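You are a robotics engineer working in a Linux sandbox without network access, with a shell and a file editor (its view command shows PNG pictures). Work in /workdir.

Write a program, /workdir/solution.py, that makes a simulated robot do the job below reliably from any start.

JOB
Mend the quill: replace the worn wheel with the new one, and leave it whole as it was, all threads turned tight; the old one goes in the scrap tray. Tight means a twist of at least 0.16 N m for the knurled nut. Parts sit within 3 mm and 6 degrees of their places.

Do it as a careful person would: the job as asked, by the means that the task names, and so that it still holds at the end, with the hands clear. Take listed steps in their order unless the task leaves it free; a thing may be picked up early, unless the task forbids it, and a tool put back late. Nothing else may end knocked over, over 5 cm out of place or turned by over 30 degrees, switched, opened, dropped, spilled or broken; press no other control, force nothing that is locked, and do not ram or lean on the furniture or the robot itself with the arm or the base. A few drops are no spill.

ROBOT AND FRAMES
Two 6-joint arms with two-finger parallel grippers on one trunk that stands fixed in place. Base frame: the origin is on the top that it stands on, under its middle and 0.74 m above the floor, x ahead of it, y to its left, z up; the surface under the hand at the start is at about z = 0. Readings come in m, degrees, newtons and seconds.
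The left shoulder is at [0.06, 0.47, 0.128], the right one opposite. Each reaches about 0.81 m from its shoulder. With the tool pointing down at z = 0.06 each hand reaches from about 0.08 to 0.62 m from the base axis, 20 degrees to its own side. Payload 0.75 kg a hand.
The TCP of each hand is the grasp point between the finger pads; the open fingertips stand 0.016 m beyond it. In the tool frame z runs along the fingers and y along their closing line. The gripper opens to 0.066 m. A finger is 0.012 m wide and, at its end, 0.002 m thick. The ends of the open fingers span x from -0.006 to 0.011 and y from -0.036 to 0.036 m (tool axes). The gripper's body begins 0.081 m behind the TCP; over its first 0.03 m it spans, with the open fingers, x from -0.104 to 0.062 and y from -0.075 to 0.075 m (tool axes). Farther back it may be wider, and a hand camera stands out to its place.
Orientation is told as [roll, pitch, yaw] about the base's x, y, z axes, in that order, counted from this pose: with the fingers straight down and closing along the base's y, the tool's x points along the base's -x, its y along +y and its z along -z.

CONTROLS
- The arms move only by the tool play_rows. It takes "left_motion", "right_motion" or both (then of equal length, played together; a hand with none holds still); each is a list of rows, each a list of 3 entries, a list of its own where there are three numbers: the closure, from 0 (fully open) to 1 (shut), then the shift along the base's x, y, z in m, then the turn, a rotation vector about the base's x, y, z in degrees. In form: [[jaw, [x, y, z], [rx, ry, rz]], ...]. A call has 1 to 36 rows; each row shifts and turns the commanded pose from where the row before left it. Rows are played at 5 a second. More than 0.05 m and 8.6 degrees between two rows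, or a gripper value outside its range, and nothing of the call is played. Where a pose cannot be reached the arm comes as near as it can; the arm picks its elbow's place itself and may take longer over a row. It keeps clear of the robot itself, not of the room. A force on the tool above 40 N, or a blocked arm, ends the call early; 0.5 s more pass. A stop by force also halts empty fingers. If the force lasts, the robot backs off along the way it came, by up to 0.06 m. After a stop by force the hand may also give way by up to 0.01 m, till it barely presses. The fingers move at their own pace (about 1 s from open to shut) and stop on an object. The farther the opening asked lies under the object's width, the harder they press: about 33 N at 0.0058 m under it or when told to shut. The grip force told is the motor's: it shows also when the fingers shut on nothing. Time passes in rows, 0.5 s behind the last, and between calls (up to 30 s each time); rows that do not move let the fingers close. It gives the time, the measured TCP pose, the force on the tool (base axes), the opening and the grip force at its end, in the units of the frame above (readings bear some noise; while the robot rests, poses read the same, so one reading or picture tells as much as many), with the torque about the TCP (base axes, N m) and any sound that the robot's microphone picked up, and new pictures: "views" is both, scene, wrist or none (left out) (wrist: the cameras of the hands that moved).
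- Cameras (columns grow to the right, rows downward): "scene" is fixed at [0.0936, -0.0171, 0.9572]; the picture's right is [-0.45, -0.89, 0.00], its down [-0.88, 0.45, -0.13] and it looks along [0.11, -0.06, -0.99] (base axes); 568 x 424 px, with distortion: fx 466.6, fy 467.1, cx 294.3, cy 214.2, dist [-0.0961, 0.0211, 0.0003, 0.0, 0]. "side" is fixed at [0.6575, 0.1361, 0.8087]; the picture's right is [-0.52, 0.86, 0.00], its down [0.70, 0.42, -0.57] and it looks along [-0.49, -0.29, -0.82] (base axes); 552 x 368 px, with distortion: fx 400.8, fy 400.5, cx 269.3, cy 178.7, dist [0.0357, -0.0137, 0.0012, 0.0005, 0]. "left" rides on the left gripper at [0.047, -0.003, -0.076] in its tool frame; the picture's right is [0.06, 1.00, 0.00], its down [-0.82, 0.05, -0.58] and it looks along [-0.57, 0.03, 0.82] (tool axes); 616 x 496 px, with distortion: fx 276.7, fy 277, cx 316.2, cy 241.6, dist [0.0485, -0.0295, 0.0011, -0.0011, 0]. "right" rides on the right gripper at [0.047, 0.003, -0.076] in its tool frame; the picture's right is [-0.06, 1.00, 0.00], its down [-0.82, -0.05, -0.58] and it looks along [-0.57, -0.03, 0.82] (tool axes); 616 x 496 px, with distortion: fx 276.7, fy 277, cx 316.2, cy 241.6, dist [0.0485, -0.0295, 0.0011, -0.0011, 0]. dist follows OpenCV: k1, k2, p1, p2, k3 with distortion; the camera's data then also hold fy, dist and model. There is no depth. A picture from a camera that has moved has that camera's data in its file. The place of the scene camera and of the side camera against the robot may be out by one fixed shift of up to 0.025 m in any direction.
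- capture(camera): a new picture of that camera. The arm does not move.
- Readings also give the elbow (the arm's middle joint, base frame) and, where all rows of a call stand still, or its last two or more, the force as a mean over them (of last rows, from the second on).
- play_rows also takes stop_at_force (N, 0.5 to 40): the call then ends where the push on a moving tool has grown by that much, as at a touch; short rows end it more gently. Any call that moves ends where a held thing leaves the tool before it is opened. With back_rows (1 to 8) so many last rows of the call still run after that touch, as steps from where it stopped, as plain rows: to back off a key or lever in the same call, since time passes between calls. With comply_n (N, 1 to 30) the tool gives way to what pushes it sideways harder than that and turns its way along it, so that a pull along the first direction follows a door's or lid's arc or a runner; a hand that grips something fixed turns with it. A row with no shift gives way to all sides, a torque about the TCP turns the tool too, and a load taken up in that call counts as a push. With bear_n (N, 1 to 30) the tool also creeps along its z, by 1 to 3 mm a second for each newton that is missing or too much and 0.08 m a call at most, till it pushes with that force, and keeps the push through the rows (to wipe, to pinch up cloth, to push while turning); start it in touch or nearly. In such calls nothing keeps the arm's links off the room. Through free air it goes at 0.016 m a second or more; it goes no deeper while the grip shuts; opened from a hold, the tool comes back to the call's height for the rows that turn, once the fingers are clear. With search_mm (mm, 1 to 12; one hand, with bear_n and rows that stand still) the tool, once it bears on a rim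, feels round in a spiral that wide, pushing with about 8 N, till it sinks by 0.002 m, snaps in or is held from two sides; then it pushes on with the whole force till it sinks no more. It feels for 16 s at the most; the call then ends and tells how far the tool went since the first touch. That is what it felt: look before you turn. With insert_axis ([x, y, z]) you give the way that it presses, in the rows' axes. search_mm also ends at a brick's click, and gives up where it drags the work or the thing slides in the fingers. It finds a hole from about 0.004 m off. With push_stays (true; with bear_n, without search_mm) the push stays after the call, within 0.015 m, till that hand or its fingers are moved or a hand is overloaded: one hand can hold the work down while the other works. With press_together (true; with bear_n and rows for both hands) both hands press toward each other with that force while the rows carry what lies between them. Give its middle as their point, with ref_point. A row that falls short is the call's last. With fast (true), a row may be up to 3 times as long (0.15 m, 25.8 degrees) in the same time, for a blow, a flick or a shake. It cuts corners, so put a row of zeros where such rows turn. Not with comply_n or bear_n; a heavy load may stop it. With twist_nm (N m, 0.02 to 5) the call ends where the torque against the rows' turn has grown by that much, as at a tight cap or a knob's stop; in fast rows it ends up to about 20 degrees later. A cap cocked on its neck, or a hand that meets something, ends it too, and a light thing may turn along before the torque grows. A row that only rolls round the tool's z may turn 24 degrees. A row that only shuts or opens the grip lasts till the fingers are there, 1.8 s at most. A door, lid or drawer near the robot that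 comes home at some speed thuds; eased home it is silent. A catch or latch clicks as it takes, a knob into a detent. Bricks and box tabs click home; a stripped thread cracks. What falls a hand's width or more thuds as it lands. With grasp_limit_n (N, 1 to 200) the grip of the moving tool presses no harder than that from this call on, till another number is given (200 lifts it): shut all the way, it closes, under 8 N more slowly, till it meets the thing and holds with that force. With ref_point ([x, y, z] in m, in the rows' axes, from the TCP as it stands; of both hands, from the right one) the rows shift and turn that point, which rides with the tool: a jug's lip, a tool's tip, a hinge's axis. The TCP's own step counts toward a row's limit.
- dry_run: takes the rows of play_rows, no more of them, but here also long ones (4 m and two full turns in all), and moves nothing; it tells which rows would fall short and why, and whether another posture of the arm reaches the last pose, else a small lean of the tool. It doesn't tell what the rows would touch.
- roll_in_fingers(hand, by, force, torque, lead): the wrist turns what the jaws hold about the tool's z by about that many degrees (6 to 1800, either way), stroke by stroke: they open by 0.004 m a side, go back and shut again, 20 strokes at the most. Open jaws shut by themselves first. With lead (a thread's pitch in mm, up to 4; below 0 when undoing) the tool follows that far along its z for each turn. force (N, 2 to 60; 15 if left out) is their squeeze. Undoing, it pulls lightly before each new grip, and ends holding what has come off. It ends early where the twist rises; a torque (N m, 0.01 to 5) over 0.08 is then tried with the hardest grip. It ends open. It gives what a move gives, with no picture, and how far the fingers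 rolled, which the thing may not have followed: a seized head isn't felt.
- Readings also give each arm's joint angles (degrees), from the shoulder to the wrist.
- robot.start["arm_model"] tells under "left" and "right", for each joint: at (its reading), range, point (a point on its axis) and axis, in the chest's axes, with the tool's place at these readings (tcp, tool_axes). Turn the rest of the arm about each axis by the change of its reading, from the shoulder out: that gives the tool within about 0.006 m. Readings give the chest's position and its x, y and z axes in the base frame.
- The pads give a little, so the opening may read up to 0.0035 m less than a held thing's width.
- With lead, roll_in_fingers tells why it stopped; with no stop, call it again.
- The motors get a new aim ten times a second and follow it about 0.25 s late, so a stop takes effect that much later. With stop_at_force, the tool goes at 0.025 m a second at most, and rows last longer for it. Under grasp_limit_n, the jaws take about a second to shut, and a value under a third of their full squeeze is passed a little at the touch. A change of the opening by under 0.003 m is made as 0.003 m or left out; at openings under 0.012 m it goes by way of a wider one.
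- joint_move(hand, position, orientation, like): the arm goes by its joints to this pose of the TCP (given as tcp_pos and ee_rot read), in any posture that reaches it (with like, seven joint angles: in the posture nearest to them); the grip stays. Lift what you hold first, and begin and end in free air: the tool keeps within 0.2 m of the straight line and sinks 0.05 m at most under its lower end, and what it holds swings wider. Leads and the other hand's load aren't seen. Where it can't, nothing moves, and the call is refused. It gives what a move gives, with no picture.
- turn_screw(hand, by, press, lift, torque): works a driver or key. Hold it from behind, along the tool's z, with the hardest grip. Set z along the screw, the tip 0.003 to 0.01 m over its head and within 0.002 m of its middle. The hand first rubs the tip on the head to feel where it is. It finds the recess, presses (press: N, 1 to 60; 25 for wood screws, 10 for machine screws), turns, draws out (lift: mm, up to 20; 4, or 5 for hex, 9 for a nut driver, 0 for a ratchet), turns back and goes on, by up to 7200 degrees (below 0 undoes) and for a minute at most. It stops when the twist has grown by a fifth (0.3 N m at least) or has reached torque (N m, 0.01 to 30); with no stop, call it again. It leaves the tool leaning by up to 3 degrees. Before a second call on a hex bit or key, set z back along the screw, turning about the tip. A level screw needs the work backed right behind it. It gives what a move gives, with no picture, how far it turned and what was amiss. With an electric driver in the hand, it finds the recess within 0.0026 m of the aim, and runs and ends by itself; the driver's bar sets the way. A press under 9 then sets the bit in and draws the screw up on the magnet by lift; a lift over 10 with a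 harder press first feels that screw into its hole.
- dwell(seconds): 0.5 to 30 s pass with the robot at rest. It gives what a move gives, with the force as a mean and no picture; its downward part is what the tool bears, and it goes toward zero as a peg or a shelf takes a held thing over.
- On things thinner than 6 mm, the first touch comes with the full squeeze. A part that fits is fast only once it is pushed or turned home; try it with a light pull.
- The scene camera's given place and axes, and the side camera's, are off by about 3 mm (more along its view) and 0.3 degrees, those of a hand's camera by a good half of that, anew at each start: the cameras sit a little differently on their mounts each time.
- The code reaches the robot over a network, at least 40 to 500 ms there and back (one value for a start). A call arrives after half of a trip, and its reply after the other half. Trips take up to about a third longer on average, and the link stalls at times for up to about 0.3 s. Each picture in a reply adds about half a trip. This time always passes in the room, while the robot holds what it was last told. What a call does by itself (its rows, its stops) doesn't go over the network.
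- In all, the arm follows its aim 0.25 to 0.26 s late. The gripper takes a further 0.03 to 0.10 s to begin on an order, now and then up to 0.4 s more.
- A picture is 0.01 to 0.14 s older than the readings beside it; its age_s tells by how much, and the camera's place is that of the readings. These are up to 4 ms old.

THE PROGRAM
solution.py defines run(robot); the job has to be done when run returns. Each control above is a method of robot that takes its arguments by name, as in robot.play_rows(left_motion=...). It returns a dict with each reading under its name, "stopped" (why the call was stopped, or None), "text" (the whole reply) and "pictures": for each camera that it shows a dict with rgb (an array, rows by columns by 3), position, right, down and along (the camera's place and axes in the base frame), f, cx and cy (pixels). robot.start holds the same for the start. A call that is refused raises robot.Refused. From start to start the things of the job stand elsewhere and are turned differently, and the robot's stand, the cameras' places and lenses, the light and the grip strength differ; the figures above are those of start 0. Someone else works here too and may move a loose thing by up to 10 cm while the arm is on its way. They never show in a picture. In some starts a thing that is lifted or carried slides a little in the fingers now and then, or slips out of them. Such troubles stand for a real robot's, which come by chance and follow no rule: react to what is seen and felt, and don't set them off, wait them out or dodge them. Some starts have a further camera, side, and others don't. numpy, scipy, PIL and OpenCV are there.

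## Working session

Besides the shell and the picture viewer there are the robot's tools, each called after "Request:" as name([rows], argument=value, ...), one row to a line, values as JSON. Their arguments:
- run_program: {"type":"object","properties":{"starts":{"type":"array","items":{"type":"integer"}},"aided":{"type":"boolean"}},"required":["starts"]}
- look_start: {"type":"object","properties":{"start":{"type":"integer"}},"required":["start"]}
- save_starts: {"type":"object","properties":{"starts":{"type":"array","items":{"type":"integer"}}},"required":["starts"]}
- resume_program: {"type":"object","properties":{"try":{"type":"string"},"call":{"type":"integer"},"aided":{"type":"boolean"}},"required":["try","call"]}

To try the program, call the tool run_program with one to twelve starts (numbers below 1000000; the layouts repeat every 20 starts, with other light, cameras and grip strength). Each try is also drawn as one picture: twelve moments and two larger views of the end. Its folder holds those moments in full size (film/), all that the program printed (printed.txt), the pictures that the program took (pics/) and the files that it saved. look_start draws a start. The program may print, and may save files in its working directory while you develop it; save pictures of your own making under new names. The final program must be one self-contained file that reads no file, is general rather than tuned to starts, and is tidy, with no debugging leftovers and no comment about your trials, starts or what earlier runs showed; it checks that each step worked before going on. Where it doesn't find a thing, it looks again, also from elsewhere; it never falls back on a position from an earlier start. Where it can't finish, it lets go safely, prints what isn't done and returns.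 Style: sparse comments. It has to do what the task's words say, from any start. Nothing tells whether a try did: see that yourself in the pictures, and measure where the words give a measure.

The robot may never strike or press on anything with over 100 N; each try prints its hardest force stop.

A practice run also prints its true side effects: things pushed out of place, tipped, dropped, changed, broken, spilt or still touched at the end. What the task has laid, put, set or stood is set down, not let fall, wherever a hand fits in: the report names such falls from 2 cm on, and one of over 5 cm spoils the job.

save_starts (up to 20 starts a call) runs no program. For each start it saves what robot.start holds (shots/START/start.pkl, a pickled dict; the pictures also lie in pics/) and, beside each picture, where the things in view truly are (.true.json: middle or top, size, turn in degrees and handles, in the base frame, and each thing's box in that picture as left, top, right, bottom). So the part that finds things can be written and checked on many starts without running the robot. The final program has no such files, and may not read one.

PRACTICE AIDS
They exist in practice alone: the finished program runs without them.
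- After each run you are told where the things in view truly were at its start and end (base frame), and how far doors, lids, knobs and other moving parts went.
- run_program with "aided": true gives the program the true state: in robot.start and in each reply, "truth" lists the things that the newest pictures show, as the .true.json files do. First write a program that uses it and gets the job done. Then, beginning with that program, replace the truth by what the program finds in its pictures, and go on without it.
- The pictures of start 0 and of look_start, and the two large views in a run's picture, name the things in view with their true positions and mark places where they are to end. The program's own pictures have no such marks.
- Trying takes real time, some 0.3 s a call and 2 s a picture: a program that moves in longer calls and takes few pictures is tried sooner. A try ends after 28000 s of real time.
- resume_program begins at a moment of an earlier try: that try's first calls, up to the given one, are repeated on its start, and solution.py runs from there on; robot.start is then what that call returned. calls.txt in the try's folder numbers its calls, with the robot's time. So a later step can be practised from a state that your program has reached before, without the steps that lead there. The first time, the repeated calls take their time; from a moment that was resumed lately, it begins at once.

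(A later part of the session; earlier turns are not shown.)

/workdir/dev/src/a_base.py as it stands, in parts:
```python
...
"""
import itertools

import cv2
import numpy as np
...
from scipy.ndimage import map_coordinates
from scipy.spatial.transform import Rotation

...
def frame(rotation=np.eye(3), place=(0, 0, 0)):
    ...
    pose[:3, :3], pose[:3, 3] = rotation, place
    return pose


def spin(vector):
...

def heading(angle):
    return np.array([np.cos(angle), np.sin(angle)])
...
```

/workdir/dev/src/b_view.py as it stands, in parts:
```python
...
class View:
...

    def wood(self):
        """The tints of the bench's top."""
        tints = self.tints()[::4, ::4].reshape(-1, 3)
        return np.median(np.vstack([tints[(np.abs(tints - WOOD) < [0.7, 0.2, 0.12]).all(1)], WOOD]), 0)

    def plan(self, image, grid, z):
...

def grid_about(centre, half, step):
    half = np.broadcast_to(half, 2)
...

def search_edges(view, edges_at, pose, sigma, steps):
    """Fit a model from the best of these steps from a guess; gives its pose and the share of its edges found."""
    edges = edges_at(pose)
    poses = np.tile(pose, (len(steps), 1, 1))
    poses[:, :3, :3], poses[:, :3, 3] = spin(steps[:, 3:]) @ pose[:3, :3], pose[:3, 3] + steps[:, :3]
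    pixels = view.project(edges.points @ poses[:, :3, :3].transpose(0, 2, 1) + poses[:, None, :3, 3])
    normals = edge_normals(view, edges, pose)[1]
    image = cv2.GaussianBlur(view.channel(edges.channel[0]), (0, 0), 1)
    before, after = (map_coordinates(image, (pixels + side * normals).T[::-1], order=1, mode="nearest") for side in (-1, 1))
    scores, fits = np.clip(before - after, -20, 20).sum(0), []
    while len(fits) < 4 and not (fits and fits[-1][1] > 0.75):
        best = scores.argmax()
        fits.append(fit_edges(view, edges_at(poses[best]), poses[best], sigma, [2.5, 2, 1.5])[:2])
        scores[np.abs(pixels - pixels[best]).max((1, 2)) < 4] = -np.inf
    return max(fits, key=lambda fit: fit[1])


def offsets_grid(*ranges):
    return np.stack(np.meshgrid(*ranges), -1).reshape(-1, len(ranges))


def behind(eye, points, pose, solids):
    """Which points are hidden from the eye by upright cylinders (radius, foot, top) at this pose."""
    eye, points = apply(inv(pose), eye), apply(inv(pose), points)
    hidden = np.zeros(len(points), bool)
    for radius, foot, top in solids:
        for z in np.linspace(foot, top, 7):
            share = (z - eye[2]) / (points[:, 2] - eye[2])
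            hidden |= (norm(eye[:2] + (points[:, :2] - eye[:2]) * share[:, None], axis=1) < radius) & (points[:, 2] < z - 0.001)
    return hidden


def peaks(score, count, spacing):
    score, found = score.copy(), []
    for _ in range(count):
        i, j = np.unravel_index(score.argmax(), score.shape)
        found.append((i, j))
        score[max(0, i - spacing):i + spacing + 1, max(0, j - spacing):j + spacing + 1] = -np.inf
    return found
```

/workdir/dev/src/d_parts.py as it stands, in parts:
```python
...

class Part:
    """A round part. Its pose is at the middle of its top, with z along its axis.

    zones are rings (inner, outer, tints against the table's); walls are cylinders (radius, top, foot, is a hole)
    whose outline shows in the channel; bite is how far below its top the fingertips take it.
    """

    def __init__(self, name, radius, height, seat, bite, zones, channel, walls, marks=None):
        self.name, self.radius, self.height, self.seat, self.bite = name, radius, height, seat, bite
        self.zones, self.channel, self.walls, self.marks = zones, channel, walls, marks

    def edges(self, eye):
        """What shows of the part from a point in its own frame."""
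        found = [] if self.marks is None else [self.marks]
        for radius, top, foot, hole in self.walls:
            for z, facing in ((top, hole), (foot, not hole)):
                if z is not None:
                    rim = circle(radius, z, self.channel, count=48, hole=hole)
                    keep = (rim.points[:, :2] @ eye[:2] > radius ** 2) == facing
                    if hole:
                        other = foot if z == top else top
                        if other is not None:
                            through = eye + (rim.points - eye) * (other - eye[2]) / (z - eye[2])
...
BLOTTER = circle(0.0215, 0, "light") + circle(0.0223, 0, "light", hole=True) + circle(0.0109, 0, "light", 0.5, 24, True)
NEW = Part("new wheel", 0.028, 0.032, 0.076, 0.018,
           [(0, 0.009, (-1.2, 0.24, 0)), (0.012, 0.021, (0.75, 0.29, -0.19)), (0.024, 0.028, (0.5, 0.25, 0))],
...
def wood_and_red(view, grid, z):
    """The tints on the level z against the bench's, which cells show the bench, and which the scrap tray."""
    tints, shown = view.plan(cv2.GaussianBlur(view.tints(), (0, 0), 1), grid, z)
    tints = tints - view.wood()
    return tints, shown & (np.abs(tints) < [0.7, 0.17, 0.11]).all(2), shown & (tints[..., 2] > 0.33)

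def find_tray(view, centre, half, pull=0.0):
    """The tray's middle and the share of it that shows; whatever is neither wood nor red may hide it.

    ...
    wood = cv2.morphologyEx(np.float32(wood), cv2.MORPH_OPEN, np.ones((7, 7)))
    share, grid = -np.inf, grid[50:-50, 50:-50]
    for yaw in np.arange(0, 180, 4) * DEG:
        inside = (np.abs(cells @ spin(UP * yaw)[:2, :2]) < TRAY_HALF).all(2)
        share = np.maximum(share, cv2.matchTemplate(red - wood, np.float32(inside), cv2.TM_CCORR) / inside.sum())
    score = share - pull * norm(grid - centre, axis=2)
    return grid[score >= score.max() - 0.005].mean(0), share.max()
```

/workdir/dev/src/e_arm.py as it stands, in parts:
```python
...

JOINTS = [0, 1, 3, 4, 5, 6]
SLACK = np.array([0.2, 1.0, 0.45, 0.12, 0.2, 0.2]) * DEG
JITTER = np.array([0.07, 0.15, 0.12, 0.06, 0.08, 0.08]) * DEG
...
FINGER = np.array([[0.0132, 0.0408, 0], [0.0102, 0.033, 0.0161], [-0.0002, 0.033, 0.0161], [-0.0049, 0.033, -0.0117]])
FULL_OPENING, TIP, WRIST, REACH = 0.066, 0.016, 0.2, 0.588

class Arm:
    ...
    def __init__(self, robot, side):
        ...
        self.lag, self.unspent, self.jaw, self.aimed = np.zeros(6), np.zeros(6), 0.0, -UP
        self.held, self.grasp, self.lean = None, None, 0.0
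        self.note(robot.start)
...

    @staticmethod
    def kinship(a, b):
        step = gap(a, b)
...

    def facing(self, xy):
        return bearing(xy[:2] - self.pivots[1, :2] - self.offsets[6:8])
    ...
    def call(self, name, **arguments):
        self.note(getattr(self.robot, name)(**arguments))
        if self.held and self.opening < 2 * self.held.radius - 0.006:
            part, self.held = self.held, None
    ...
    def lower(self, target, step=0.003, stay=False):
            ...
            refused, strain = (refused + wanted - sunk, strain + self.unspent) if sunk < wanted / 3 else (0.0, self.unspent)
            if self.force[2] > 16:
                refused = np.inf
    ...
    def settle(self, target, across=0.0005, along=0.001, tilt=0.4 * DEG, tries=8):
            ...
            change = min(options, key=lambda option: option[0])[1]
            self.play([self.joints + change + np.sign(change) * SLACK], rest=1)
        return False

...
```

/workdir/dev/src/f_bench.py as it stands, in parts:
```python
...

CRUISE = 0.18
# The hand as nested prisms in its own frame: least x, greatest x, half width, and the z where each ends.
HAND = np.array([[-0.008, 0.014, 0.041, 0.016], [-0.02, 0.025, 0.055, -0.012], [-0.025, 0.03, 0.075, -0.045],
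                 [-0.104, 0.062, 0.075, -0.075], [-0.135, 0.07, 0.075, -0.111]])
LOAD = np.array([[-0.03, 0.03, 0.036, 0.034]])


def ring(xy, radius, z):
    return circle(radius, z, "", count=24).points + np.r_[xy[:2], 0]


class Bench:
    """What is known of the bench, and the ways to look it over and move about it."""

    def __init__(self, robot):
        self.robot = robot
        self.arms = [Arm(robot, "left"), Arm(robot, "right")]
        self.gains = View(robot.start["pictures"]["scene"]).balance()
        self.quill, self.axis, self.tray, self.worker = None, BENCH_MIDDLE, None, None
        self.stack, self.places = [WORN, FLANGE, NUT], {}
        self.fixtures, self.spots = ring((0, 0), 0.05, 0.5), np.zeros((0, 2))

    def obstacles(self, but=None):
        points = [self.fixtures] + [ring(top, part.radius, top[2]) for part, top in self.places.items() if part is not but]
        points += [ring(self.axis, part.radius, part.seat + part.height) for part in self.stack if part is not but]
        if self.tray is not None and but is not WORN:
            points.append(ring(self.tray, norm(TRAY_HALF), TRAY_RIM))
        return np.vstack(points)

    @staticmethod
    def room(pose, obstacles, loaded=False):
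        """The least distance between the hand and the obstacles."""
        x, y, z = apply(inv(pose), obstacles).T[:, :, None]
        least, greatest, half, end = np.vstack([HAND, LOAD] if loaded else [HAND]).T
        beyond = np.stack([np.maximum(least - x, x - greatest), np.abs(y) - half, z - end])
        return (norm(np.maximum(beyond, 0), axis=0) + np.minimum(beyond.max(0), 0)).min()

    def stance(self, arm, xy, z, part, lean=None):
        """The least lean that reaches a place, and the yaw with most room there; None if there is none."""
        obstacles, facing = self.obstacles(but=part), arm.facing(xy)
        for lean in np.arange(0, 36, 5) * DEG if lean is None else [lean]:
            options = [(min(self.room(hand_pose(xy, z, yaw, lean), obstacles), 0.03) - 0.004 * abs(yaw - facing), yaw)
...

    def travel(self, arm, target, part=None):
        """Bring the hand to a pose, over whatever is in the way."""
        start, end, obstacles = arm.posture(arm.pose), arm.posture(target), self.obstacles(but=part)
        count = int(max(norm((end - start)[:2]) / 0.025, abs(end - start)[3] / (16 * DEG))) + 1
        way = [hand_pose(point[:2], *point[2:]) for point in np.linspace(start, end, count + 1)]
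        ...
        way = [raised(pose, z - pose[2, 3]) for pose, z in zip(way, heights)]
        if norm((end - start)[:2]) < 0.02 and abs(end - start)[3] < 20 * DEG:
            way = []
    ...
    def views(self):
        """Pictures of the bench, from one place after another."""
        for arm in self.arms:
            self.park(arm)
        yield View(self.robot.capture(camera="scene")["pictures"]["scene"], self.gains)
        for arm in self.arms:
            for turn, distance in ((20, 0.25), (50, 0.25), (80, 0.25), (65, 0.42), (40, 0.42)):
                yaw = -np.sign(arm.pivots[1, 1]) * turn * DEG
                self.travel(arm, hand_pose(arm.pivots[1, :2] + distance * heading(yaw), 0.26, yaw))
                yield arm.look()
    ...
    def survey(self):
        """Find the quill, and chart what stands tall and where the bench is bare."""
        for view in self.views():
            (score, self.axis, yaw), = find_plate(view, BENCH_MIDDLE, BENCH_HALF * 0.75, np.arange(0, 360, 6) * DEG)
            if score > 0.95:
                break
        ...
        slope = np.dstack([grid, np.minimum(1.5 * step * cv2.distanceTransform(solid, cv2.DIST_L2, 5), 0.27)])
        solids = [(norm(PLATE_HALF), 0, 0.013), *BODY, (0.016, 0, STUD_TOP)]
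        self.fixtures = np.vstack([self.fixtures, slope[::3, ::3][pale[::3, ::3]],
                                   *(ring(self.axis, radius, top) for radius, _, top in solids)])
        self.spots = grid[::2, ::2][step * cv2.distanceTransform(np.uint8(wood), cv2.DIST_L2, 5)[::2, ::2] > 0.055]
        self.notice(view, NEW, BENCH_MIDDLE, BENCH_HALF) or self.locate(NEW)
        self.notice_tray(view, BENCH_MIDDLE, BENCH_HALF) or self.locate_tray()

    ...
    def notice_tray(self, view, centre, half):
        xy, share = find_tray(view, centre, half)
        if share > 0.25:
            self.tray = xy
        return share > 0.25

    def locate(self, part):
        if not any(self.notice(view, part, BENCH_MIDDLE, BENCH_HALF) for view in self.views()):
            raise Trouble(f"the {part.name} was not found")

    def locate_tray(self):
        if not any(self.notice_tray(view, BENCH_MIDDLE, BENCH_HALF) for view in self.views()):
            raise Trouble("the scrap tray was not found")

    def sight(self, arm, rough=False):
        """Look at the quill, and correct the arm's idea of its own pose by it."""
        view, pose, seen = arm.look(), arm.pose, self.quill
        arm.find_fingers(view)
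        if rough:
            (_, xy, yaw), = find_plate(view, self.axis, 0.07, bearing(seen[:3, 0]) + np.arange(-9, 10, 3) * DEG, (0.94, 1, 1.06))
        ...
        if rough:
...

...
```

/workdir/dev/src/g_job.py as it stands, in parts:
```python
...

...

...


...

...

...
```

```bash
cd /workdir/dev && cat > ed.py <<'E'
from sub import *
sub('src/a_base.py',[('''def heading(angle):''','''def along(axis, place):
    """A pose whose z runs along this axis."""
    side = np.cross(axis, np.eye(3)[np.abs(axis).argmin()])
    side /= norm(side)
    return frame(np.c_[np.cross(side, axis), side, axis], place)


def heading(angle):'''),('import itertools\n','import itertools\nfrom functools import cached_property\n')])
sub('src/b_view.py',[('''    def wood(self):
        """The tints of the bench's top."""
        tints = self.tints()[::4, ::4].reshape(-1, 3)
        return np.median(np.vstack([tints[(np.abs(tints - WOOD) < [0.7, 0.2, 0.12]).all(1)], WOOD]), 0)
''','''    @cached_property
    def shades(self):
        """The tints against those of the bench's top."""
        tints = self.tints()[::4, ::4].reshape(-1, 3)
        wood = np.median(np.vstack([tints[(np.abs(tints - WOOD) < [0.7, 0.2, 0.12]).all(1)], WOOD]), 0)
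        return np.float32(cv2.GaussianBlur(self.tints(), (0, 0), 0.9) - wood)

    def shades_at(self, pixels):
        spots = np.float32(pixels).reshape(len(pixels), -1, 2)
        return cv2.remap(self.shades, spots, None, cv2.INTER_LINEAR, borderMode=cv2.BORDER_REPLICATE).reshape(*pixels.shape[:-1], 3)

    def sharpness(self, pixels, tangents, reach):
        """How much of an edge runs through these pixels, times the tangents' lengths; below zero where there is none."""
        lengths = norm(tangents, axis=-1) + 1e-6
        across = tangents[..., ::-1] * [1, -1] / lengths[..., None] * reach
        return (np.tanh(contrast(self.shades_at(pixels + across), self.shades_at(pixels - across)) / 0.45) - 0.35) * lengths
'''),
('''def grid_about(''','''def contrast(shades, others):
    return norm((shades - others) * [1, 1.5, 1.5], axis=-1)


def likeness(shades, tint):
    return np.exp(-0.5 * (((shades - tint) / [1, 0.2, 0.15]) ** 2).sum(-1))


def grid_about(''')])
between('src/d_parts.py','class Part:','    def edges(self, eye):','''class Part:
    """A round part. Its pose, or lie, is at the middle of its top, with z along its axis.

    profile runs (radius, z) from the top's hole round to the foot's; zones are rings (inner, outer, tints against
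    the bench's); walls are cylinders (radius, top, foot, is a hole) whose outline shows in the channel;
    bite is how far below its top the fingertips take it.
    """

    def __init__(self, name, profile, seat, bite, zones, channel, walls=(), marks=None, either_way=False):
        self.name, self.profile, self.seat, self.bite = name, np.array(profile), seat, bite
        self.zones, self.channel, self.walls, self.marks, self.either_way = zones, channel, walls, marks, either_way
        self.radius, self.height = self.profile[:, 0].max(), -self.profile[:, 1].min()
        self.waist = self.profile[self.profile[:, 0] == self.radius, 1].mean()

    def middle(self, lie):
        return apply(lie, [0, 0, -self.height / 2])

    def foot(self, lie):
        """The height of the part's lowest point."""
        return lie[2, 3] + (self.profile @ [-norm(lie[:2, 2]), lie[2, 2]]).min()

''')
sub('src/d_parts.py',[('''hole=hole)
                    keep''','''hole=hole)
                    keep'''),
('''pose, sigma, steps)


BLOTTER''','''pose, sigma, steps)

    def agreement(self, view, middles, axes, reach):
        """How well the part, with each of these middles and axes, explains the colours and edges of a view."""
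        distances = norm(view.pose[:3, 3] - middles, axis=1)
        sights = (view.pose[:3, 3] - middles) / distances[:, None]
        sides = np.cross(axes, sights + 1e-6)
        sides /= norm(sides, axis=1)[:, None]
        spokes = heading(np.arange(20) * np.pi / 10).T @ np.stack([sides, np.cross(sides, axes)], 1)
        radii, levels = (self.profile + [0, self.height / 2]).T[:, :, None, None]
        pixels = view.project(middles[:, None, None] + radii * spokes[:, None] + levels * axes[:, None, None])
        out, up = np.diff(self.profile, axis=0).T[:, :, None]
        facing = out * (sights * axes).sum(1)[:, None, None] - up * (spokes * sights[:, None]).sum(2)[:, None]
        areas = np.maximum(facing, 0) * (radii[1:, 0] + radii[:-1, 0])
        tints = np.array([self.zones[1][2]] + [self.zones[-1][2]] * (len(out) - 1))[:, None]
        within = (likeness(view.shades_at((pixels[:, 1:] + pixels[:, :-1]) / 2), tints) * areas).sum((1, 2)) / areas.sum((1, 2))
        rays, every = heading(np.arange(16) * np.pi / 8), pixels.reshape(len(pixels), -1, 2)
        outline = np.take_along_axis(every, (every @ rays).argmax(1)[..., None], 1)
        around = likeness(view.shades_at(outline + rays.T * (reach + 2)), tints[-1]).mean(1)
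        faces = np.pad(facing > 0, ((0, 0), (1, 1), (0, 0)))
        hollow = np.pad(out[:-1] * up[1:] > up[:-1] * out[1:], ((1, 1), (0, 0)))
        shown = np.where(hollow, faces[:, 1:] & faces[:, :-1], faces[:, 1:] | faces[:, :-1])
        rims = (view.sharpness(pixels, np.roll(pixels, 1, 2) - np.roll(pixels, -1, 2), reach) * shown).sum((1, 2)) / 2
        top, foot = pixels[:, radii.argmax(), ::10], pixels[:, radii.argmax() + 1, ::10]
        flanks = sum(view.sharpness(top + (foot - top) * share, (foot - top) / 3, reach).sum(1) for share in (0.2, 0.5, 0.8))
        return 1.5 * within - 1.2 * around + (rims + flanks) * distances / (2 * np.pi * self.radius * view.focal[0])

    def lie(self, views, guess, spread, known=False):
        """How the part lies near a guess, and how well that agrees with the views; known keeps about the guess's tilt."""
        chance, count, kept = np.random.default_rng(0), 2000, 100
        axes = guess[:3, 2] * known + chance.normal(size=(count, 3)) * (0.02 if known else 1)
        if not known:
            axes[::3, :2] *= 0.02
            axes[1::3, 2] *= 0.02
        middles = self.middle(guess) + chance.uniform(-spread, spread, (count, 3))
        for scale in np.geomspace(1, 0.06, 12):
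            axes /= norm(axes, axis=1)[:, None]
            resting = self.radius * norm(axes[:, :2], axis=1) + self.height / 2 * np.abs(axes[:, 2])
            if known:
                scores = -((middles[:, 2] - self.middle(guess)[2]) / 0.02) ** 2 - norm(axes - guess[:3, 2], axis=1) ** 2 * 8
            else:
                middles[:, 2] = np.clip(middles[:, 2], resting - 0.004, resting + 0.014)
                scores = 0.12 * np.exp(-(axes[:, 2] * norm(axes[:, :2], axis=1) / 0.07) ** 2)
            scores += np.mean([self.agreement(view, middles, axes, 1 + 3 * scale) for view in views], 0)
            best, fresh = np.tile(np.argsort(-scores)[:kept], count // kept), (np.arange(count) >= kept)[:, None]
            middles = middles[best] + chance.normal(size=(count, 3)) * 0.003 * scale * fresh
            axes = axes[best] + chance.normal(size=(count, 3)) * (0.05 if known else 0.25) * scale * fresh
            axes[kept::7] *= 1 if known else -1
        axis = axes[0] * (-1 if self.either_way and axes[0, 2] < 0 and not known else 1)
        return along(axis, middles[0] + axis * self.height / 2), scores.max()


BLOTTER''')])
between('src/d_parts.py','NEW = Part(','\nPARTS =','''WHEEL = [(0.0105, 0), (0.0225, 0), (0.028, 0), (0.028, -0.032), (0.0105, -0.032)]
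NEW = Part("new wheel", WHEEL, 0.076, 0.018,
           [(0, 0.009, (-1.2, 0.24, 0)), (0.012, 0.021, (0.75, 0.29, -0.19)), (0.024, 0.028, (0.5, 0.25, 0))],
           "light", marks=BLOTTER)
WORN = Part("worn wheel", WHEEL, 0.076, 0.018,
            [(0, 0.009, (-1.2, 0.34, -0.16)), (0.012, 0.021, (0.32, 0.23, -0.15)), (0.024, 0.028, (0.15, 0.3, -0.15))],
            "light", marks=BLOTTER, either_way=True)
FLANGE = Part("flange", [(0.0105, 0), (0.02, 0), (0.02, -0.01), (0.0105, -0.01)], 0.108, 0.0062,
              [(0, 0.008, (-0.6, 0.12, -0.05)), (0.012, 0.019, (-0.74, 0.36, -0.17))],
              "dark", [(0.0203, -0.0005, -0.0095, False), (0.0105, -0.0005, -0.0095, True)], either_way=True)
NUT = Part("nut", [(0.0066, 0), (0.016, 0), (0.016, -0.0105), (0.0125, -0.0105), (0.0125, -0.015), (0.0066, -0.015)],
           0.118, 0.0085, [(0, 0.005, (-1.3, 0.1, -0.05)), (0.008, 0.015, (-0.35, -0.47, 0))],
           "gold", [(0.0164, -0.0005, -0.0105, False), (0.0066, 0, None, True)])
''')
sub('src/d_parts.py',[('''    tints, shown = view.plan(cv2.GaussianBlur(view.tints(), (0, 0), 1), grid, z)
    tints = tints - view.wood()
''','''    tints, shown = view.plan(view.shades, grid, z)
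'''),
('''"""The tray's middle and the share''','''"""The tray's pose and the share'''),
('''    share, grid = -np.inf, grid[50:-50, 50:-50]
    for yaw in np.arange(0, 180, 4) * DEG:
''','''    shares, yaws, grid = [], np.arange(0, 180, 4) * DEG, grid[50:-50, 50:-50]
    for yaw in yaws:
'''),
('''        share = np.maximum(share, cv2.matchTemplate(red - wood, np.float32(inside), cv2.TM_CCORR) / inside.sum())
    score = share - pull * norm(grid - centre, axis=2)
    return grid[score >= score.max() - 0.005].mean(0), share.max()
''','''        shares.append(cv2.matchTemplate(red - wood, np.float32(inside), cv2.TM_CCORR) / inside.sum())
    score = np.max(shares, 0) - pull * norm(grid - centre, axis=2)
    xy = grid[score >= score.max() - 0.005].mean(0)
    return frame(spin(UP * yaws[np.max(shares, (1, 2)).argmax()]), [*xy, 0]), np.max(shares)

''')])
sub('src/e_arm.py',[('self.held, self.grasp, self.lean = None, None, 0.0','self.held, self.grasp, self.width = None, None, 0.0'),
('self.opening < 2 * self.held.radius - 0.006','self.opening < self.width - 0.005'),
('''    def facing(self, xy):''','''    def reaches(self, xy, z, yaw, lean):
        """Whether the arm gets to this pose, and up from it to where it travels."""
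        joints, facing = self.rest, self.facing(xy)
        if self.span(hand_pose(xy, CRUISE, yaw, lean)) > REACH:
            return False
        for share, height in ((0, z), (0.5, z), (1, z), (1, CRUISE)):
            joints, miss = self.solve(hand_pose(xy, height, facing + (yaw - facing) * share, lean * share), joints)
            if share == 1 and miss > 0.001:
                return False
        return True

    @property
    def lean(self):
        """The hand's lean at which the held part is upright."""
        return np.arctan2(-self.grasp[0, 2], -self.grasp[2, 2]) * (abs(self.grasp[1, 2]) < 0.7)

    def facing(self, xy):'''),
('FULL_OPENING, TIP, WRIST, REACH = 0.066, 0.016, 0.2, 0.588','FULL_OPENING, TIP, WRIST, REACH, CRUISE = 0.066, 0.016, 0.2, 0.588, 0.18'),
('''            self.play([self.joints + change + np.sign(change) * SLACK], rest=1)
''','''            if not self.play([self.joints + change + np.sign(change) * SLACK], rest=1):
                break
            if self.force[2] > BORNE:
                self.lag = self.lag + self.unspent
                break
'''),('self.force[2] > 16','self.force[2] > BORNE'),('JOINTS = [0, 1, 3, 4, 5, 6]\n','JOINTS, BORNE = [0, 1, 3, 4, 5, 6], 16\n')])

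between('src/f_bench.py','CRUISE = 0.18','    @staticmethod\n    def room(','''# The hand as nested prisms in its own frame: least x, greatest x, half width, and the z where each ends.
HAND = np.array([[-0.006, 0.013, 0.041, 0.016], [-0.02, 0.025, 0.055, -0.012], [-0.025, 0.03, 0.075, -0.045],
                 [-0.104, 0.062, 0.075, -0.075], [-0.135, 0.07, 0.075, -0.111]])
LOAD = np.array([[-0.03, 0.03, 0.036, 0.034]])
LEANS = np.arange(-35, 51, 5) * DEG


def ring(xy, radius, z):
    return circle(radius, z, "", count=24).points + np.r_[xy[:2], 0]


def column(xy, radius, foot, top):
    return np.vstack([ring(xy, radius, z) for z in np.arange(top, foot, -0.015)])


class Bench:
    """What is known of the bench, and the ways to look it over and move about it."""

    def __init__(self, robot):
        self.robot = robot
        self.arms = [Arm(robot, "left"), Arm(robot, "right")]
        self.gains = View(robot.start["pictures"]["scene"]).balance()
        self.quill, self.axis, self.tray, self.worker, self.before = None, BENCH_MIDDLE, None, None, None
        self.stack, self.places, self.fallen = [WORN, FLANGE, NUT], {}, set()
        self.fixtures, self.spots = column((0, 0), 0.05, 0, 0.5), np.zeros((0, 2))

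    def obstacles(self, but=None):
        """Points on what stands about; low things are charted lower than they are, to let the fingers near them."""
        points = [ring(top, part.radius, top[2] - 0.004) for part, top in self.places.items() if part is not but]
        points += [column(self.axis, part.radius + 0.003, part.seat, part.seat + part.height)
                   for part in self.stack if part is not but]
        if self.tray is not None:
            rim = rectangle(-TRAY_HALF[0], *TRAY_HALF, TRAY_RIM - 0.004, 16, "").points
            points.append(apply(self.tray, np.vstack([rim, -0.03 * UP])))
        return np.vstack([self.fixtures, *points])

    def solids(self):
        return BODY + [(part.radius + 0.001, part.seat, part.seat + part.height) for part in self.stack]

''')
between('src/f_bench.py','    def stance(','    def travel(','''    def stances(self, arm, xy, part, leans, pose_at, cost=lambda yaw, lean: 0.0):
        """The yaws and leans at which the arm gets to pose_at(yaw, lean) near xy with room for the hand, best first."""
        obstacles, facing, options = self.obstacles(but=part), arm.facing(xy), []
        obstacles = obstacles[norm(obstacles[:, :2] - xy, axis=1) < 0.35]
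        for turn, lean in itertools.product(np.arange(-160, 161, 5) * DEG, leans):
            price = cost(facing + turn, lean) + 0.004 * abs(turn) + 0.02 * max(abs(turn) - 2, 0)
            if price < np.inf:
                pose = pose_at(facing + turn, lean)
                room = self.room(pose, np.vstack([obstacles, -UP]))
                if room > 0.002:
                    options.append((price - min(room, 0.02), facing + turn, lean, pose[2, 3]))
        return ((yaw, lean) for _, yaw, lean, z in sorted(options) if arm.reaches(xy, z, yaw, lean))

''')
sub('src/f_bench.py',[('abs(end - start)[3] / (16 * DEG)','abs(end - start)[3:].max() / (16 * DEG)'),('abs(end - start)[3] < 20 * DEG','abs(end - start)[3:].max() < 20 * DEG'),
('''        for arm in self.arms:
            for turn, distance in ((20, 0.25), (50, 0.25), (80, 0.25), (65, 0.42), (40, 0.42)):
                yaw = -np.sign(arm.pivots[1, 1]) * turn * DEG
                self.travel(arm, hand_pose(arm.pivots[1, :2] + distance * heading(yaw), 0.26, yaw))
                yield arm.look()
            self.park(arm)
''','''        for arm, other in (self.arms, self.arms[::-1]):
            for turn, distance in ((20, 0.25), (50, 0.25), (80, 0.25), (65, 0.42), (40, 0.42)):
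                yaw = -np.sign(arm.pivots[1, 1]) * turn * DEG
                self.park(other)
                self.travel(arm, hand_pose(arm.pivots[1, :2] + distance * heading(yaw), 0.26, yaw))
                yield arm.look()
'''),
('''        for view in self.views():
            (score, self.axis, yaw), = find_plate''','''        for view in self.views():
            self.before = self.before or view
            (score, self.axis, yaw), = find_plate'''),
('''        solids = [(norm(PLATE_HALF), 0, 0.013), *BODY, (0.016, 0, STUD_TOP)]
        self.fixtures = np.vstack([self.fixtures, slope[::3, ::3][pale[::3, ::3]],
                                   *(ring(self.axis, radius, top) for radius, _, top in solids)])
''','''        plate = [np.insert(grid_about((0, 0), PLATE_HALF, 0.01).reshape(-1, 2), 2, PLATE_TOP - 0.005, 1),
                 rectangle(-PLATE_HALF[0], *PLATE_HALF, PLATE_TOP - 0.005, 16, "").points,
                 *(ring(BOLT_AT * signs, 0.006, 0.008)[::4] for signs in itertools.product((-1, 1), repeat=2))]
        body = [column(self.axis, radius + 0.003, foot, top) for radius, foot, top in [*BODY, (0.006, 0.12, STUD_TOP)]]
        self.fixtures = np.vstack([self.fixtures, slope[::3, ::3][pale[::3, ::3]], apply(self.quill, np.vstack(plate)), *body])
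'''),
('''        self.notice(view, NEW, BENCH_MIDDLE, BENCH_HALF) or self.locate(NEW)
''','''        if not any(self.notice(other, NEW, BENCH_MIDDLE, BENCH_HALF) for other in itertools.chain([view], self.views())):
            raise Trouble("the new wheel was not found")
'''),
('''        xy, share = find_tray(view, centre, half)
        if share > 0.25:
            self.tray = xy
''','''        tray, share = find_tray(view, centre, half)
        if share > 0.25:
            self.tray = tray
'''),
('''    def locate(self, part):
        if not any(self.notice(view, part, BENCH_MIDDLE, BENCH_HALF) for view in self.views()):
            raise Trouble(f"the {part.name} was not found")
''','''    def changes(self, view, part):
        """Where the bench has come to look like a part since the survey, likeliest first."""
        step, z = 0.002, 0.7 * part.height + 0.003
        grid = grid_about(BENCH_MIDDLE, BENCH_HALF + 0.08, step)
        (now, shown), (then, _) = view.plan(view.shades, grid, z), self.before.plan(self.before.shades, grid, z)
        stack = [(other.radius + 0.002, other.seat, other.seat + other.height) for other in PARTS]
        shown &= ~behind(view.pose[:3, 3], np.insert(grid, 2, z, 2).reshape(-1, 3), self.quill, stack).reshape(shown.shape)
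        for other, top in self.places.items():
            shown &= norm(grid - top[:2], axis=2) > other.radius + 0.003
        signs = np.float32(np.tanh((contrast(now, then) / 0.25) ** 2) * likeness(now, part.zones[-1][2]) * shown)
        score = np.subtract(*(cv2.GaussianBlur(signs, (0, 0), size * part.radius / step) for size in (0.6, 1.5)))
        score *= np.exp(-(norm(grid - self.axis, axis=2) / 0.45) ** 2)
        return [grid[cell] for cell in peaks(score, 3, 15) if score[cell] > 0.06]

    def guesses(self, part):
        """Places where a lost part may lie, from one view after another."""
        if part in self.places:
            yield self.places.pop(part)[:2]
        for count, view in enumerate(self.views()):
            if count == 0:
                yield from self.changes(view, part)
            if self.notice(view, part, BENCH_MIDDLE, BENCH_HALF):
                yield self.places.pop(part)[:2]
            if count == 0:
                yield from self.axis + 0.06 * heading(np.arange(8) * np.pi / 4).T
'''),
('''        solids = BODY + [(part.radius + 0.001, part.seat, part.seat + part.height) for part in self.stack]
''',''),('apply(seen, PLATE.points), seen, solids)','apply(seen, PLATE.points), seen, self.solids())')])

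between('src/g_job.py','def nominal_grasp(','def holding(','''PAD_ENDS = np.array([[-0.001, 0, TIP], [0.011, 0, TIP]])


def reaching(part, lie, yaw, lean=0.0):
    """The tool's pose with the flat of its fingertips either side of a part that lies so."""
    tilt, hand = norm(lie[:2, 2]), hand_pose((0, 0), 0, yaw, lean)
    pad = [0.0015 + max(0.003 * tilt, 0.007 * np.sin(lean)), 0, TIP - part.bite - part.waist - 0.006 * tilt]
    hand[:3, 3] = apply(lie, UP * part.waist) - hand[:3, :3] @ pad
    return raised(hand, max(part.foot(lie) + 0.0025 - apply(hand, PAD_ENDS)[:, 2].min(), 0))


def setting(arm, xy, floor, yaw):
    """The tool's pose that has the held part on a floor, as nearly upright as the hand can lean."""
    hand = hand_pose((0, 0), 0, yaw, np.clip(arm.lean, LEANS[0], LEANS[-1]))
    lowest = min(arm.held.foot(hand @ arm.grasp), *apply(hand, PAD_ENDS)[:, 2])
    return frame(hand[:3, :3], np.r_[xy - arm.held.middle(hand @ arm.grasp)[:2], floor - lowest])


''')
between('src/g_job.py','    @staticmethod\n    def close_on(','    @staticmethod\n    def examine(','''    def locate(self, part):
        """Find a lost part, and how it lies from three sides."""
        for xy in self.guesses(part):
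            guess = frame(place=[*xy, part.height + 0.01])
            for arm in sorted(self.arms, key=lambda arm: norm(xy - arm.pivots[1, :2]) - 0.1 * bool(arm.sightings)):
                poses = self.outlooks(arm, xy, part)
                if poses:
                    self.engage(arm)
                    arm.grip(FULL_OPENING)
                    views = []
                    for pose in poses:
                        self.travel(arm, pose)
                        views.append(arm.look())
                    lie, score = part.lie(views, guess, 0.022)
                    middle = part.middle(lie)
                    if score > FOUND and norm(middle[:2] - self.axis) > 0.034:
                        self.places[part] = middle * [1, 1, 2] - UP * part.foot(lie)
                        return lie
                    break
        raise Trouble(f"the {part.name} was not found")

    def outlooks(self, arm, xy, part):
        """Poses on three sides of a place from which the hand camera has it in clear view."""
        obstacles, outline, poses = self.obstacles(), ring(xy, 0.7 * part.radius, part.height), []
        for lean, turn in itertools.product((0, 15 * DEG, 30 * DEG), np.arange(-110, 111, 10) * DEG):
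            yaw = arm.facing(xy) + turn
            pose = hand_pose(xy - (0.025 + 0.16 * lean) * heading(yaw), CRUISE - 0.005, yaw, lean)
            if (arm.span(pose) < REACH and self.room(pose, obstacles) > 0.015
                    and not behind((pose @ arm.mount)[:3, 3], outline, self.quill, self.solids()).any()):
                poses.append(pose)
            if turn > 105 * DEG and len(poses) > 4:
                return [poses[k] for k in (0, len(poses) // 2, -1)]
        return []

    def way_to(self, arm, part, lie):
        """The best yaw and lean to take a part at: across its width, and so that it can be set down upright."""
        def cost(yaw, lean):
            x, y, z = (inv(hand_pose((0, 0), 0, yaw, lean)) @ lie)[:3, 2]
            upright = np.arctan2(-x, -z)
            if abs(y) > 0.97:
                return 0.12 - 0.5 * (abs(y) - 1) + 0.06 * abs(lean)
            if abs(y) > (0.12 if part.radius > 0.025 else 0.26):
                return np.inf
            unrighted = abs(upright - np.clip(upright, LEANS[0], LEANS[-1]))
            return (0.08 * abs(y) + 0.012 * bool(lean) + 0.03 * abs(lean) + 0.01 * abs(upright)
                    + 0.02 * unrighted + 0.1 * max(unrighted - 0.6, 0))

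        poses = self.stances(arm, part.middle(lie)[:2], part, LEANS, lambda *stance: reaching(part, lie, *stance), cost)
        return next(poses, None)

    def way_down(self, arm, xy):
        """The best yaw to set the held part down at."""
        part, lean = arm.held, np.clip(arm.lean, LEANS[0], LEANS[-1])
        return next(self.stances(arm, xy, part, [lean], lambda yaw, _: setting(arm, xy, TRAY_FLOOR, yaw)), [None])[0]

    @staticmethod
    def close_on(arm, part, width):
        arm.relax()
        if abs(arm.grip(0) - width + 0.001) > 0.003:
            raise Setback(f"the fingers missed the {part.name}")

    @staticmethod
    def come_round(arm, part, pose, height):
        """Bring the open fingers down round a part from this far above."""
        arm.settle(raised(pose, height + 0.008), 0.0012, 0.004, DEG, tries=4)
        if arm.lower(raised(pose, 0.002), 0.005) > 0.003:
            raise Setback(f"the fingers met something above the {part.name}")

    @staticmethod
    def hold(arm, part, lie):
        """Note that the part is held; the fingers have squared it up in their closing direction."""
        grasp = inv(arm.pose) @ lie
        axis = grasp[:3, 2] * ([0, 1, 0] if abs(grasp[1, 2]) > 0.7 else [1, 0, 1])
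        axis /= norm(axis)
        arm.held, arm.width = part, arm.opening
        arm.grasp = along(axis, part.middle(grasp) * [1, 0, 1] + axis * part.height / 2)

    def take(self, arm, part, lie, yaw, lean):
        pose = reaching(part, lie, yaw, lean)
        self.come_round(arm, part, pose, part.bite + part.radius * norm(lie[:2, 2]))
        arm.settle(pose, 0.001, 0.0015, 0.7 * DEG, tries=4)
        self.close_on(arm, part, part.height if abs(pose[:3, 1] @ lie[:3, 2]) > 0.7 else 2 * part.radius)
        self.hold(arm, part, lie)

''')
between('src/g_job.py','        steps = offsets_grid(np.arange(-20, 21)','    @staticmethod\n    def lift(','''        steps = offsets_grid(np.arange(-20, 21) * 0.0005, [0], np.arange(-8, 20) * 0.001, [0], np.arange(-3, 4) * 6 * DEG, [0])
        steps = steps[steps[:, 2] < TIP + 0.002 - arm.grasp[2, 3]]
        if len(steps) and abs(arm.lean) < 50 * DEG and abs(arm.grasp[1, 2]) < 0.7:
            grasp, share = arm.held.fit(view, arm.grasp, np.r_[0.002, 0.0007, 0.002, 0.3 * DEG, 2 * DEG, 0], steps)
            if share > 0.55:
                arm.grasp = grasp
        view.pose = arm.pose @ arm.mount
        return view

''')
between('src/g_job.py','    def release(self','    @staticmethod\n    def measure(','''    def release(self, arm, height):
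        arm.held = None
        arm.grip(min(arm.opening + 0.013, FULL_OPENING))
        self.lift(arm, height + 0.02)

''')
sub('src/g_job.py',[('''    def measure(view, part, top):
        """The exact top of a part that is seen about there."""''','''    def measure(view, part, top):
        """The exact pose of an upright part whose top is about there."""'''),("        return pose[:3, 3]\n\n    def pick","        return pose\n\n    def pick")])
between('src/g_job.py','    def pick(self','\n\n# ---------------------------------------------------------------- the job','''    def pick(self, arm, part, lie, yaw, lean):
        """Pick a loose part up; False if it lies elsewhere than was thought."""
        arm.grip(min(2 * part.radius + 0.022, FULL_OPENING))
        height = part.bite + part.radius * norm(lie[:2, 2])
        for above in (0.07, height + 0.016):
            self.travel(arm, raised(reaching(part, lie, yaw, lean), above), part)
            view = arm.look()
            if part in self.fallen:
                lie, score = part.lie([view], lie, 0.01, known=True)
                if score < 0.8 * FOUND:
                    return False
            elif above < 0.07:
                lie = self.measure(view, part, lie[:3, 3])
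            elif not self.notice(view, part, lie[:3, 3], 0.14):
                self.fallen.add(part)
                return False
            elif norm((self.places[part] - lie[:3, 3])[:2]) > 0.02:
                return False
            else:
                lie = frame(place=self.places[part])
        self.take(arm, part, lie, yaw, lean)
        del self.places[part]
        self.lift(arm, 0.04)
        return True

    def put(self, arm, xy, floor, yaw):
        """Set the held part down from just above the place; one that is not yet upright tips over by itself."""
        part, pose = arm.held, setting(arm, xy, floor, yaw)
        if arm.lower(raised(pose, 0.008), 0.009) > 0.012 or arm.lower(raised(pose, -0.012)) > 0.021:
            self.lift(arm, 0.03)
            raise Setback(f"something is in the way of the {part.name}")
        lie = pose @ arm.grasp
        self.places[part] = np.r_[xy, floor + part.height]
        self.fallen = self.fallen - {part} if lie[2, 2] > 0.98 else self.fallen | {part}
        self.release(arm, part.bite + part.radius * norm(lie[:2, 2]))

    def free_spot(self, arm, taker):
        """A bare place near the quill with room for the hand, in easy reach of the arm that is to take the part."""
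        spots = self.spots
        gaps = KDTree(self.obstacles()[:, :2]).query(spots)[0]
        out = norm(spots - taker.pivots[1, :2], axis=1)
        cost = norm(spots - self.axis, axis=1) + 3 * np.maximum(0.09 - gaps, 0) + 2 * np.maximum(np.abs(out - 0.37) - 0.08, 0)
        near = norm(spots - arm.pivots[1, :2], axis=1) < 0.55 + 0.17 * abs(np.sin(np.clip(arm.lean, LEANS[0], LEANS[-1])))
        for k in np.argsort(cost):
            yaw = self.way_down(arm, spots[k]) if near[k] and gaps[k] > 0.05 else None
            if yaw is not None:
                return spots[k], yaw
        raise Trouble(f"there is no room to put the {arm.held.name} down")

    def put_aside(self, arm, taker):
        part = arm.held
        for _ in range(4):
            xy, yaw = self.free_spot(arm, taker)
            self.travel(arm, setting(arm, xy, 0.045, yaw))
            view = self.examine(arm)
            for other in set(self.places) - self.fallen:
                self.notice(view, other, xy, 0.08)
            if norm(self.obstacles()[:, :2] - xy, axis=1).min() > 0.04:
                return self.put(arm, xy, 0, yaw)
        raise Setback(f"no free place was found for the {part.name}")

    def fetch(self, part, taker, leeway=4 * DEG):
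        """Get a loose part into this arm's hand, with no more lean than leeway; if need be by way of a better place."""
        for _ in range(8):
            if part not in self.places:
                self.fallen.add(part)
            lie = self.locate(part) if part in self.fallen else frame(place=self.places[part])
            for arm in sorted(self.arms, key=lambda arm: arm is not taker):
                stance = self.way_to(arm, part, lie)
                if stance:
                    break
            else:
                raise Trouble(f"the {part.name} lies where no hand gets at it")
            self.engage(arm)
            if self.pick(arm, part, lie, *stance):
                if arm is taker and abs(arm.lean) < leeway and abs(arm.grasp[1, 2]) < 0.7:
                    return self.fallen.discard(part)
                self.put_aside(arm, taker)
        raise Setback(f"the {part.name} could not be picked up")
''')
sub('src/a_base.py',[('from scipy.spatial.transform','from scipy.spatial import KDTree\nfrom scipy.spatial.transform')])
sub('src/g_job.py',[('PAD_ENDS = np','FOUND = 1.1\nPAD_ENDS = np'),
('''    def seat(self, part, lift=0.0):
        return np.r_[self.axis, part.seat + part.height + lift]''','''    def seat(self, part, lift=0.0):
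        return frame(place=[*self.axis, part.seat + part.height + lift])'''),
('frame(place=self.seat(part)), np.r_[0.0003','self.seat(part), np.r_[0.0003'),
('''        self.places.pop(part, None)
        return pose[2, 3] - self.seat(part)[2]''','''        self.places.pop(part, None)
        self.fallen.discard(part)
        return pose[2, 3] - self.seat(part)[2, 3]'''),
('holding(nominal_grasp(NUT, 0), self.seat(NUT, lift), arm.facing(self.axis)))','reaching(NUT, self.seat(NUT, lift), arm.facing(self.axis)), NUT.bite)'),
('holding(nominal_grasp(NUT, 0), self.seat(NUT, lift), arm.posture(arm.pose)[3])','reaching(NUT, self.seat(NUT, lift), arm.posture(arm.pose)[3])'),
('self.close_on(arm, NUT)','self.close_on(arm, NUT, 2 * NUT.radius)'),
('''        top = self.seat(part, lift * (lift > SEATED))
        pose = holding(nominal_grasp(part, lean), top, yaw)
''','''        lie = self.seat(part, lift * (lift > SEATED))
        pose = reaching(part, lie, yaw, lean)
'''),('''            top = self.measure(arm.look(), part, top)
        self.take(arm, part, top, yaw, lean)
        if not self.draw''','''            lie = self.measure(arm.look(), part, lie[:3, 3])
        self.take(arm, part, lie, yaw, lean)
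        if not self.draw'''),
('norm(self.tray - arm.pivots[1, :2])','norm(self.tray[:2, 3] - arm.pivots[1, :2])'),
('self.release(self.worker, part)','self.release(self.worker, part.bite)'),
('''        arm.relax()
        self.release(arm, part)''','''        arm.relax()
        self.release(arm, part.bite)''')])
between('src/g_job.py','    def unscrew(self):','    def draw_off(','''    def unscrew(self):
        """Turn the nut off stroke by stroke; near the thread's end it is tried with a light pull after each short turn."""
        arm = self.worker
        lift = self.round_nut()
        if lift is None:
            return
        least = THREAD if lift < SEATED else THREAD - 0.002
        lift *= lift > SEATED
        if lift < least:
            self.loosen(lift)
            lift += (arm.twist + SWEEP) / TURN * PITCH
        else:
            self.grip_nut(lift, -SWEEP)
        for _ in range(24):
            self.hold(arm, NUT, self.seat(NUT, min(lift, THREAD)))
            if lift > least and self.draw_off(arm, 0.008):
                return
            arm.held = None
            if arm.twist > SWEEP - 20 * DEG:
                self.grip_nut(min(lift, THREAD), -SWEEP)
            angle = min(SWEEP - arm.twist, max(least - lift, 0) / PITCH * TURN + 70 * DEG)
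            arm.roll_to(arm.twist + angle, rise=angle / TURN * PITCH)
            if arm.opening < 2 * NUT.radius - 0.004:
                raise Setback("the fingers slipped off the nut")
            lift += angle / TURN * PITCH
        raise Setback("the nut does not come off")

''')
between('src/g_job.py','    def scrap(self','    def slide_on(','''    def scrap(self, part):
        arm = next((arm for arm in self.arms if arm.held), self.tray_arm())
        if not arm.held:
            try:
                self.fetch(part, arm, leeway=75 * DEG)
            except Trouble:
                self.scrapped = self.in_tray(next(self.views()), part)
                if self.scrapped:
                    return
                raise
        for _ in range(4):
            yaw = self.way_down(arm, self.tray[:2, 3])
            if yaw is None:
                break
            self.travel(arm, setting(arm, self.tray[:2, 3] - (0.02 + 0.07 * arm.lean) * heading(yaw), 0.068, yaw), part)
            tray, share = find_tray(self.examine(arm), self.tray[:2, 3], 0.12, pull=1.0)
            if share > 0.15 and norm((tray - self.tray)[:2, 3]) < 0.015:
                self.travel(arm, setting(arm, tray[:2, 3], 0.048, yaw), part)
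                self.put(arm, tray[:2, 3], TRAY_FLOOR, yaw)
                self.lift(arm, 0.05)
                self.scrapped = self.in_tray(arm.look(), part) or self.in_tray(next(self.views()), part)
                if self.scrapped:
                    return
                break
            self.locate_tray()
        raise Setback(f"the {part.name} did not get into the tray")

    def in_tray(self, view, part):
        (score, xy), = part.spot(view, self.tray[:2, 3], 0.07, in_tray=True)
        _, wood, red = wood_and_red(view, grid_about(xy, 0.045, 0.002), TRAY_FLOOR)
        return score > 0.55 and red.sum() > max(wood.sum(), 0.1 * red.size)

''')
sub('src/g_job.py',[('''        """After a setback: free the hands, and see whether the part is on the spindle."""
        self.places.pop(part, None)
        self.clear_hands()
        if part not in self.places:
            self.check(part)
''','''        """After a setback: free the hands, and see whether the part is on the spindle or where else."""
        self.fallen.add(part)
        self.clear_hands()
        if part not in self.places:
            self.check(part)
        if part not in self.stack and part not in self.places:
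            self.locate(part)
'''),
('SWEEP, PITCH, THREAD = 160 * DEG, 0.00175, 0.0108','SWEEP, TURN, PITCH, THREAD = 160 * DEG, 360 * DEG, 0.00175, 0.0106'),
('(before + SWEEP) / (2 * np.pi)','(before + SWEEP) / TURN'),('(SWEEP - arm.twist) / (2 * np.pi)','(SWEEP - arm.twist) / TURN'),
('''                        part, arm.held = arm.held, None
''','''                        arm.held = None
'''),('arm.grip(min(2 * part.radius + 0.012, FULL_OPENING))\n\n\ndef run','arm.grip(min(arm.opening + 0.013, FULL_OPENING))\n\n\ndef run')])
between('src/g_job.py','def holding(','class Handling','''def holding(grasp, top, yaw):
    """The tool's pose that has the grasped part upright with its top at this point."""
    axis = grasp[:3, 2]
    side = np.array([0, 1, 0]) - axis * axis[1]
    side /= norm(side)
    return frame(spin(UP * yaw), top) @ inv(frame(np.c_[np.cross(side, axis), side, axis], grasp[:3, 3]))


''')
sub('tracer.py',[("wrap(Bench,'stance',lambda s,a,r,pre:r and (np.array(r)/DEG).round())","wrap(Handling,'way_to',lambda s,a,r,pre:r and (np.array(r)/DEG).round())\nwrap(Part,'lie',lambda s,a,r,pre:'%s mid %s axis %s tilt %.0f score %.2f'%(s.name,((s.middle(r[0])-np.r_[JOB[0].axis,0])*1e3).round(1),r[0][:3,2].round(2),np.arccos(r[0][2,2])/DEG,r[1]))\nwrap(Bench,'changes',lambda s,a,r,pre:[((x-s.axis)*1e3).round() for x in r])"),
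("(r,s.tray))","(r,s.tray is not None and s.tray[:2,3]))"),("WORN.spot(a[0],s.tray,","WORN.spot(a[0],s.tray[:2,3],")])
E
python3 ed.py && cat > t24.py <<'E'
from lib import *
BY={p.name:p for p in PARTS};C=pickle.load(open('cases.pkl','rb'))
def one(k):
    c=C[k];g=View(c['cal']['pic']).balance();V=[]
    for s in c['views'][:3]:v=View(s['pic'],g);v.pose=s['cam'];V.append(v)
    part=BY[c['name']];p=np.array(c['t']['centre'])+np.r_[c['scene']['shift'],0]
    t=time.time();lie,sc=part.lie(V,frame(place=[*(p[:2]+[.008,-.009]),part.height+.01]),.022);t=time.time()-t
    o=[]
    if len(V)>1:
        for other in (NUT,FLANGE,NEW,WORN):
            o.append(other.lie(V,frame(place=[*p[:2],other.height+.01]),.022)[1] if other is not part else 0)
        ax=c['scene']['axis'];d=(p[:2]-ax)/norm(p[:2]-ax);xy=ax+.055*heading(bearing(d)+1.1)
        o+=[other.lie(V,frame(place=[*xy,other.height+.01]),.022)[1] for other in (FLANGE,WORN)]
    return '%2d %-6s n%d err %s tilt %3.0f/%3d sc %.2f %.0fs'%(k,part.name[:6],len(V),((part.middle(lie)-p)*1e3).round(1),np.arccos(lie[2,2])/DEG,c['t']['tilt'],sc,t)+' '+str(np.round(o,2))
from multiprocessing import Pool
cv2.setNumThreads(1);print('\n'.join(Pool(2).map(one,range(len(C)))))
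E
OMP_NUM_THREADS=1 python3 t24.py
```

```text
 0 flange n1 err [ 0.2 -1.4 -4.7] tilt  23/ 26 sc 1.58 0s []
 1 worn w n3 err [-0.9  1.2  0.4] tilt  12/ 11 sc 1.73 2s [0.35 0.77 1.31 0.   0.75 0.56]
 2 nut    n3 err [-1.3  1.   0. ] tilt 156/152 sc 2.60 2s [0.   0.79 0.28 0.61 0.8  0.74]
 3 flange n3 err [-1.1  1.2  0.4] tilt   0/  0 sc 1.58 1s [0.09 0.   0.11 0.47 0.74 0.62]
 4 worn w n1 err [-9.6  2.8 -0.8] tilt  75/ 90 sc 1.81 1s []
 5 nut    n3 err [-0.5  1.9 -0.7] tilt 179/180 sc 2.46 2s [0.   0.31 0.55 0.74 0.73 0.73]
 6 flange n3 err [-1.6  1.   0.4] tilt   1/  0 sc 1.70 1s [0.33 0.   0.17 0.45 0.38 0.26]
 7 nut    n1 err [-1.5  0.9 -0.4] tilt   0/  0 sc 2.50 1s []
 8 flange n1 err [ 0.  -1.3 -5.4] tilt  14/ 17 sc 1.65 0s []
 9 nut    n3 err [-1.   1.6 -1.4] tilt   1/  0 sc 2.36 2s [0.   0.08 0.42 0.3  0.64 0.74]
10 flange n3 err [-0.8  1.   1.1] tilt  70/ 67 sc 1.58 1s [0.37 0.   1.63 1.58 0.37 0.53]
11 nut    n3 err [-0.6 -2.2 -0.8] tilt   0/  0 sc 2.43 2s [0.   0.83 0.39 0.77 0.56 0.4 ]
12 flange n3 err [-1.1 -2.2 -1. ] tilt  45/138 sc 2.15 1s [0.78 0.   0.44 0.83 0.68 0.74]
13 nut    n3 err [-0.4  1.  -0.8] tilt 179/180 sc 2.59 2s [0.   0.87 0.39 0.74 0.77 0.62]
14 worn w n3 err [-0.7  1.7  2.8] tilt  89/ 90 sc 1.53 2s [0.87 1.19 0.98 0.   0.98 0.85]
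15 new wh n1 err [-1.1  1.6  5.1] tilt  11/ 11 sc 1.95 1s []
16 nut    n3 err [-1.3  2.5  0.2] tilt 179/180 sc 2.50 2s [ 0.    0.25 -0.06 -0.12  0.71  0.69]
17 flange n1 err [ 2.3 -2.5 -9. ] tilt   1/162 sc 1.93 0s []
18 nut    n3 err [-1.7  2.6 -0.3] tilt   0/  0 sc 2.62 2s [0.   0.9  0.41 0.67 0.71 0.79]
19 flange n1 err [ 1.2 -4.3 -6. ] tilt  23/  0 sc 1.47 0s []
```

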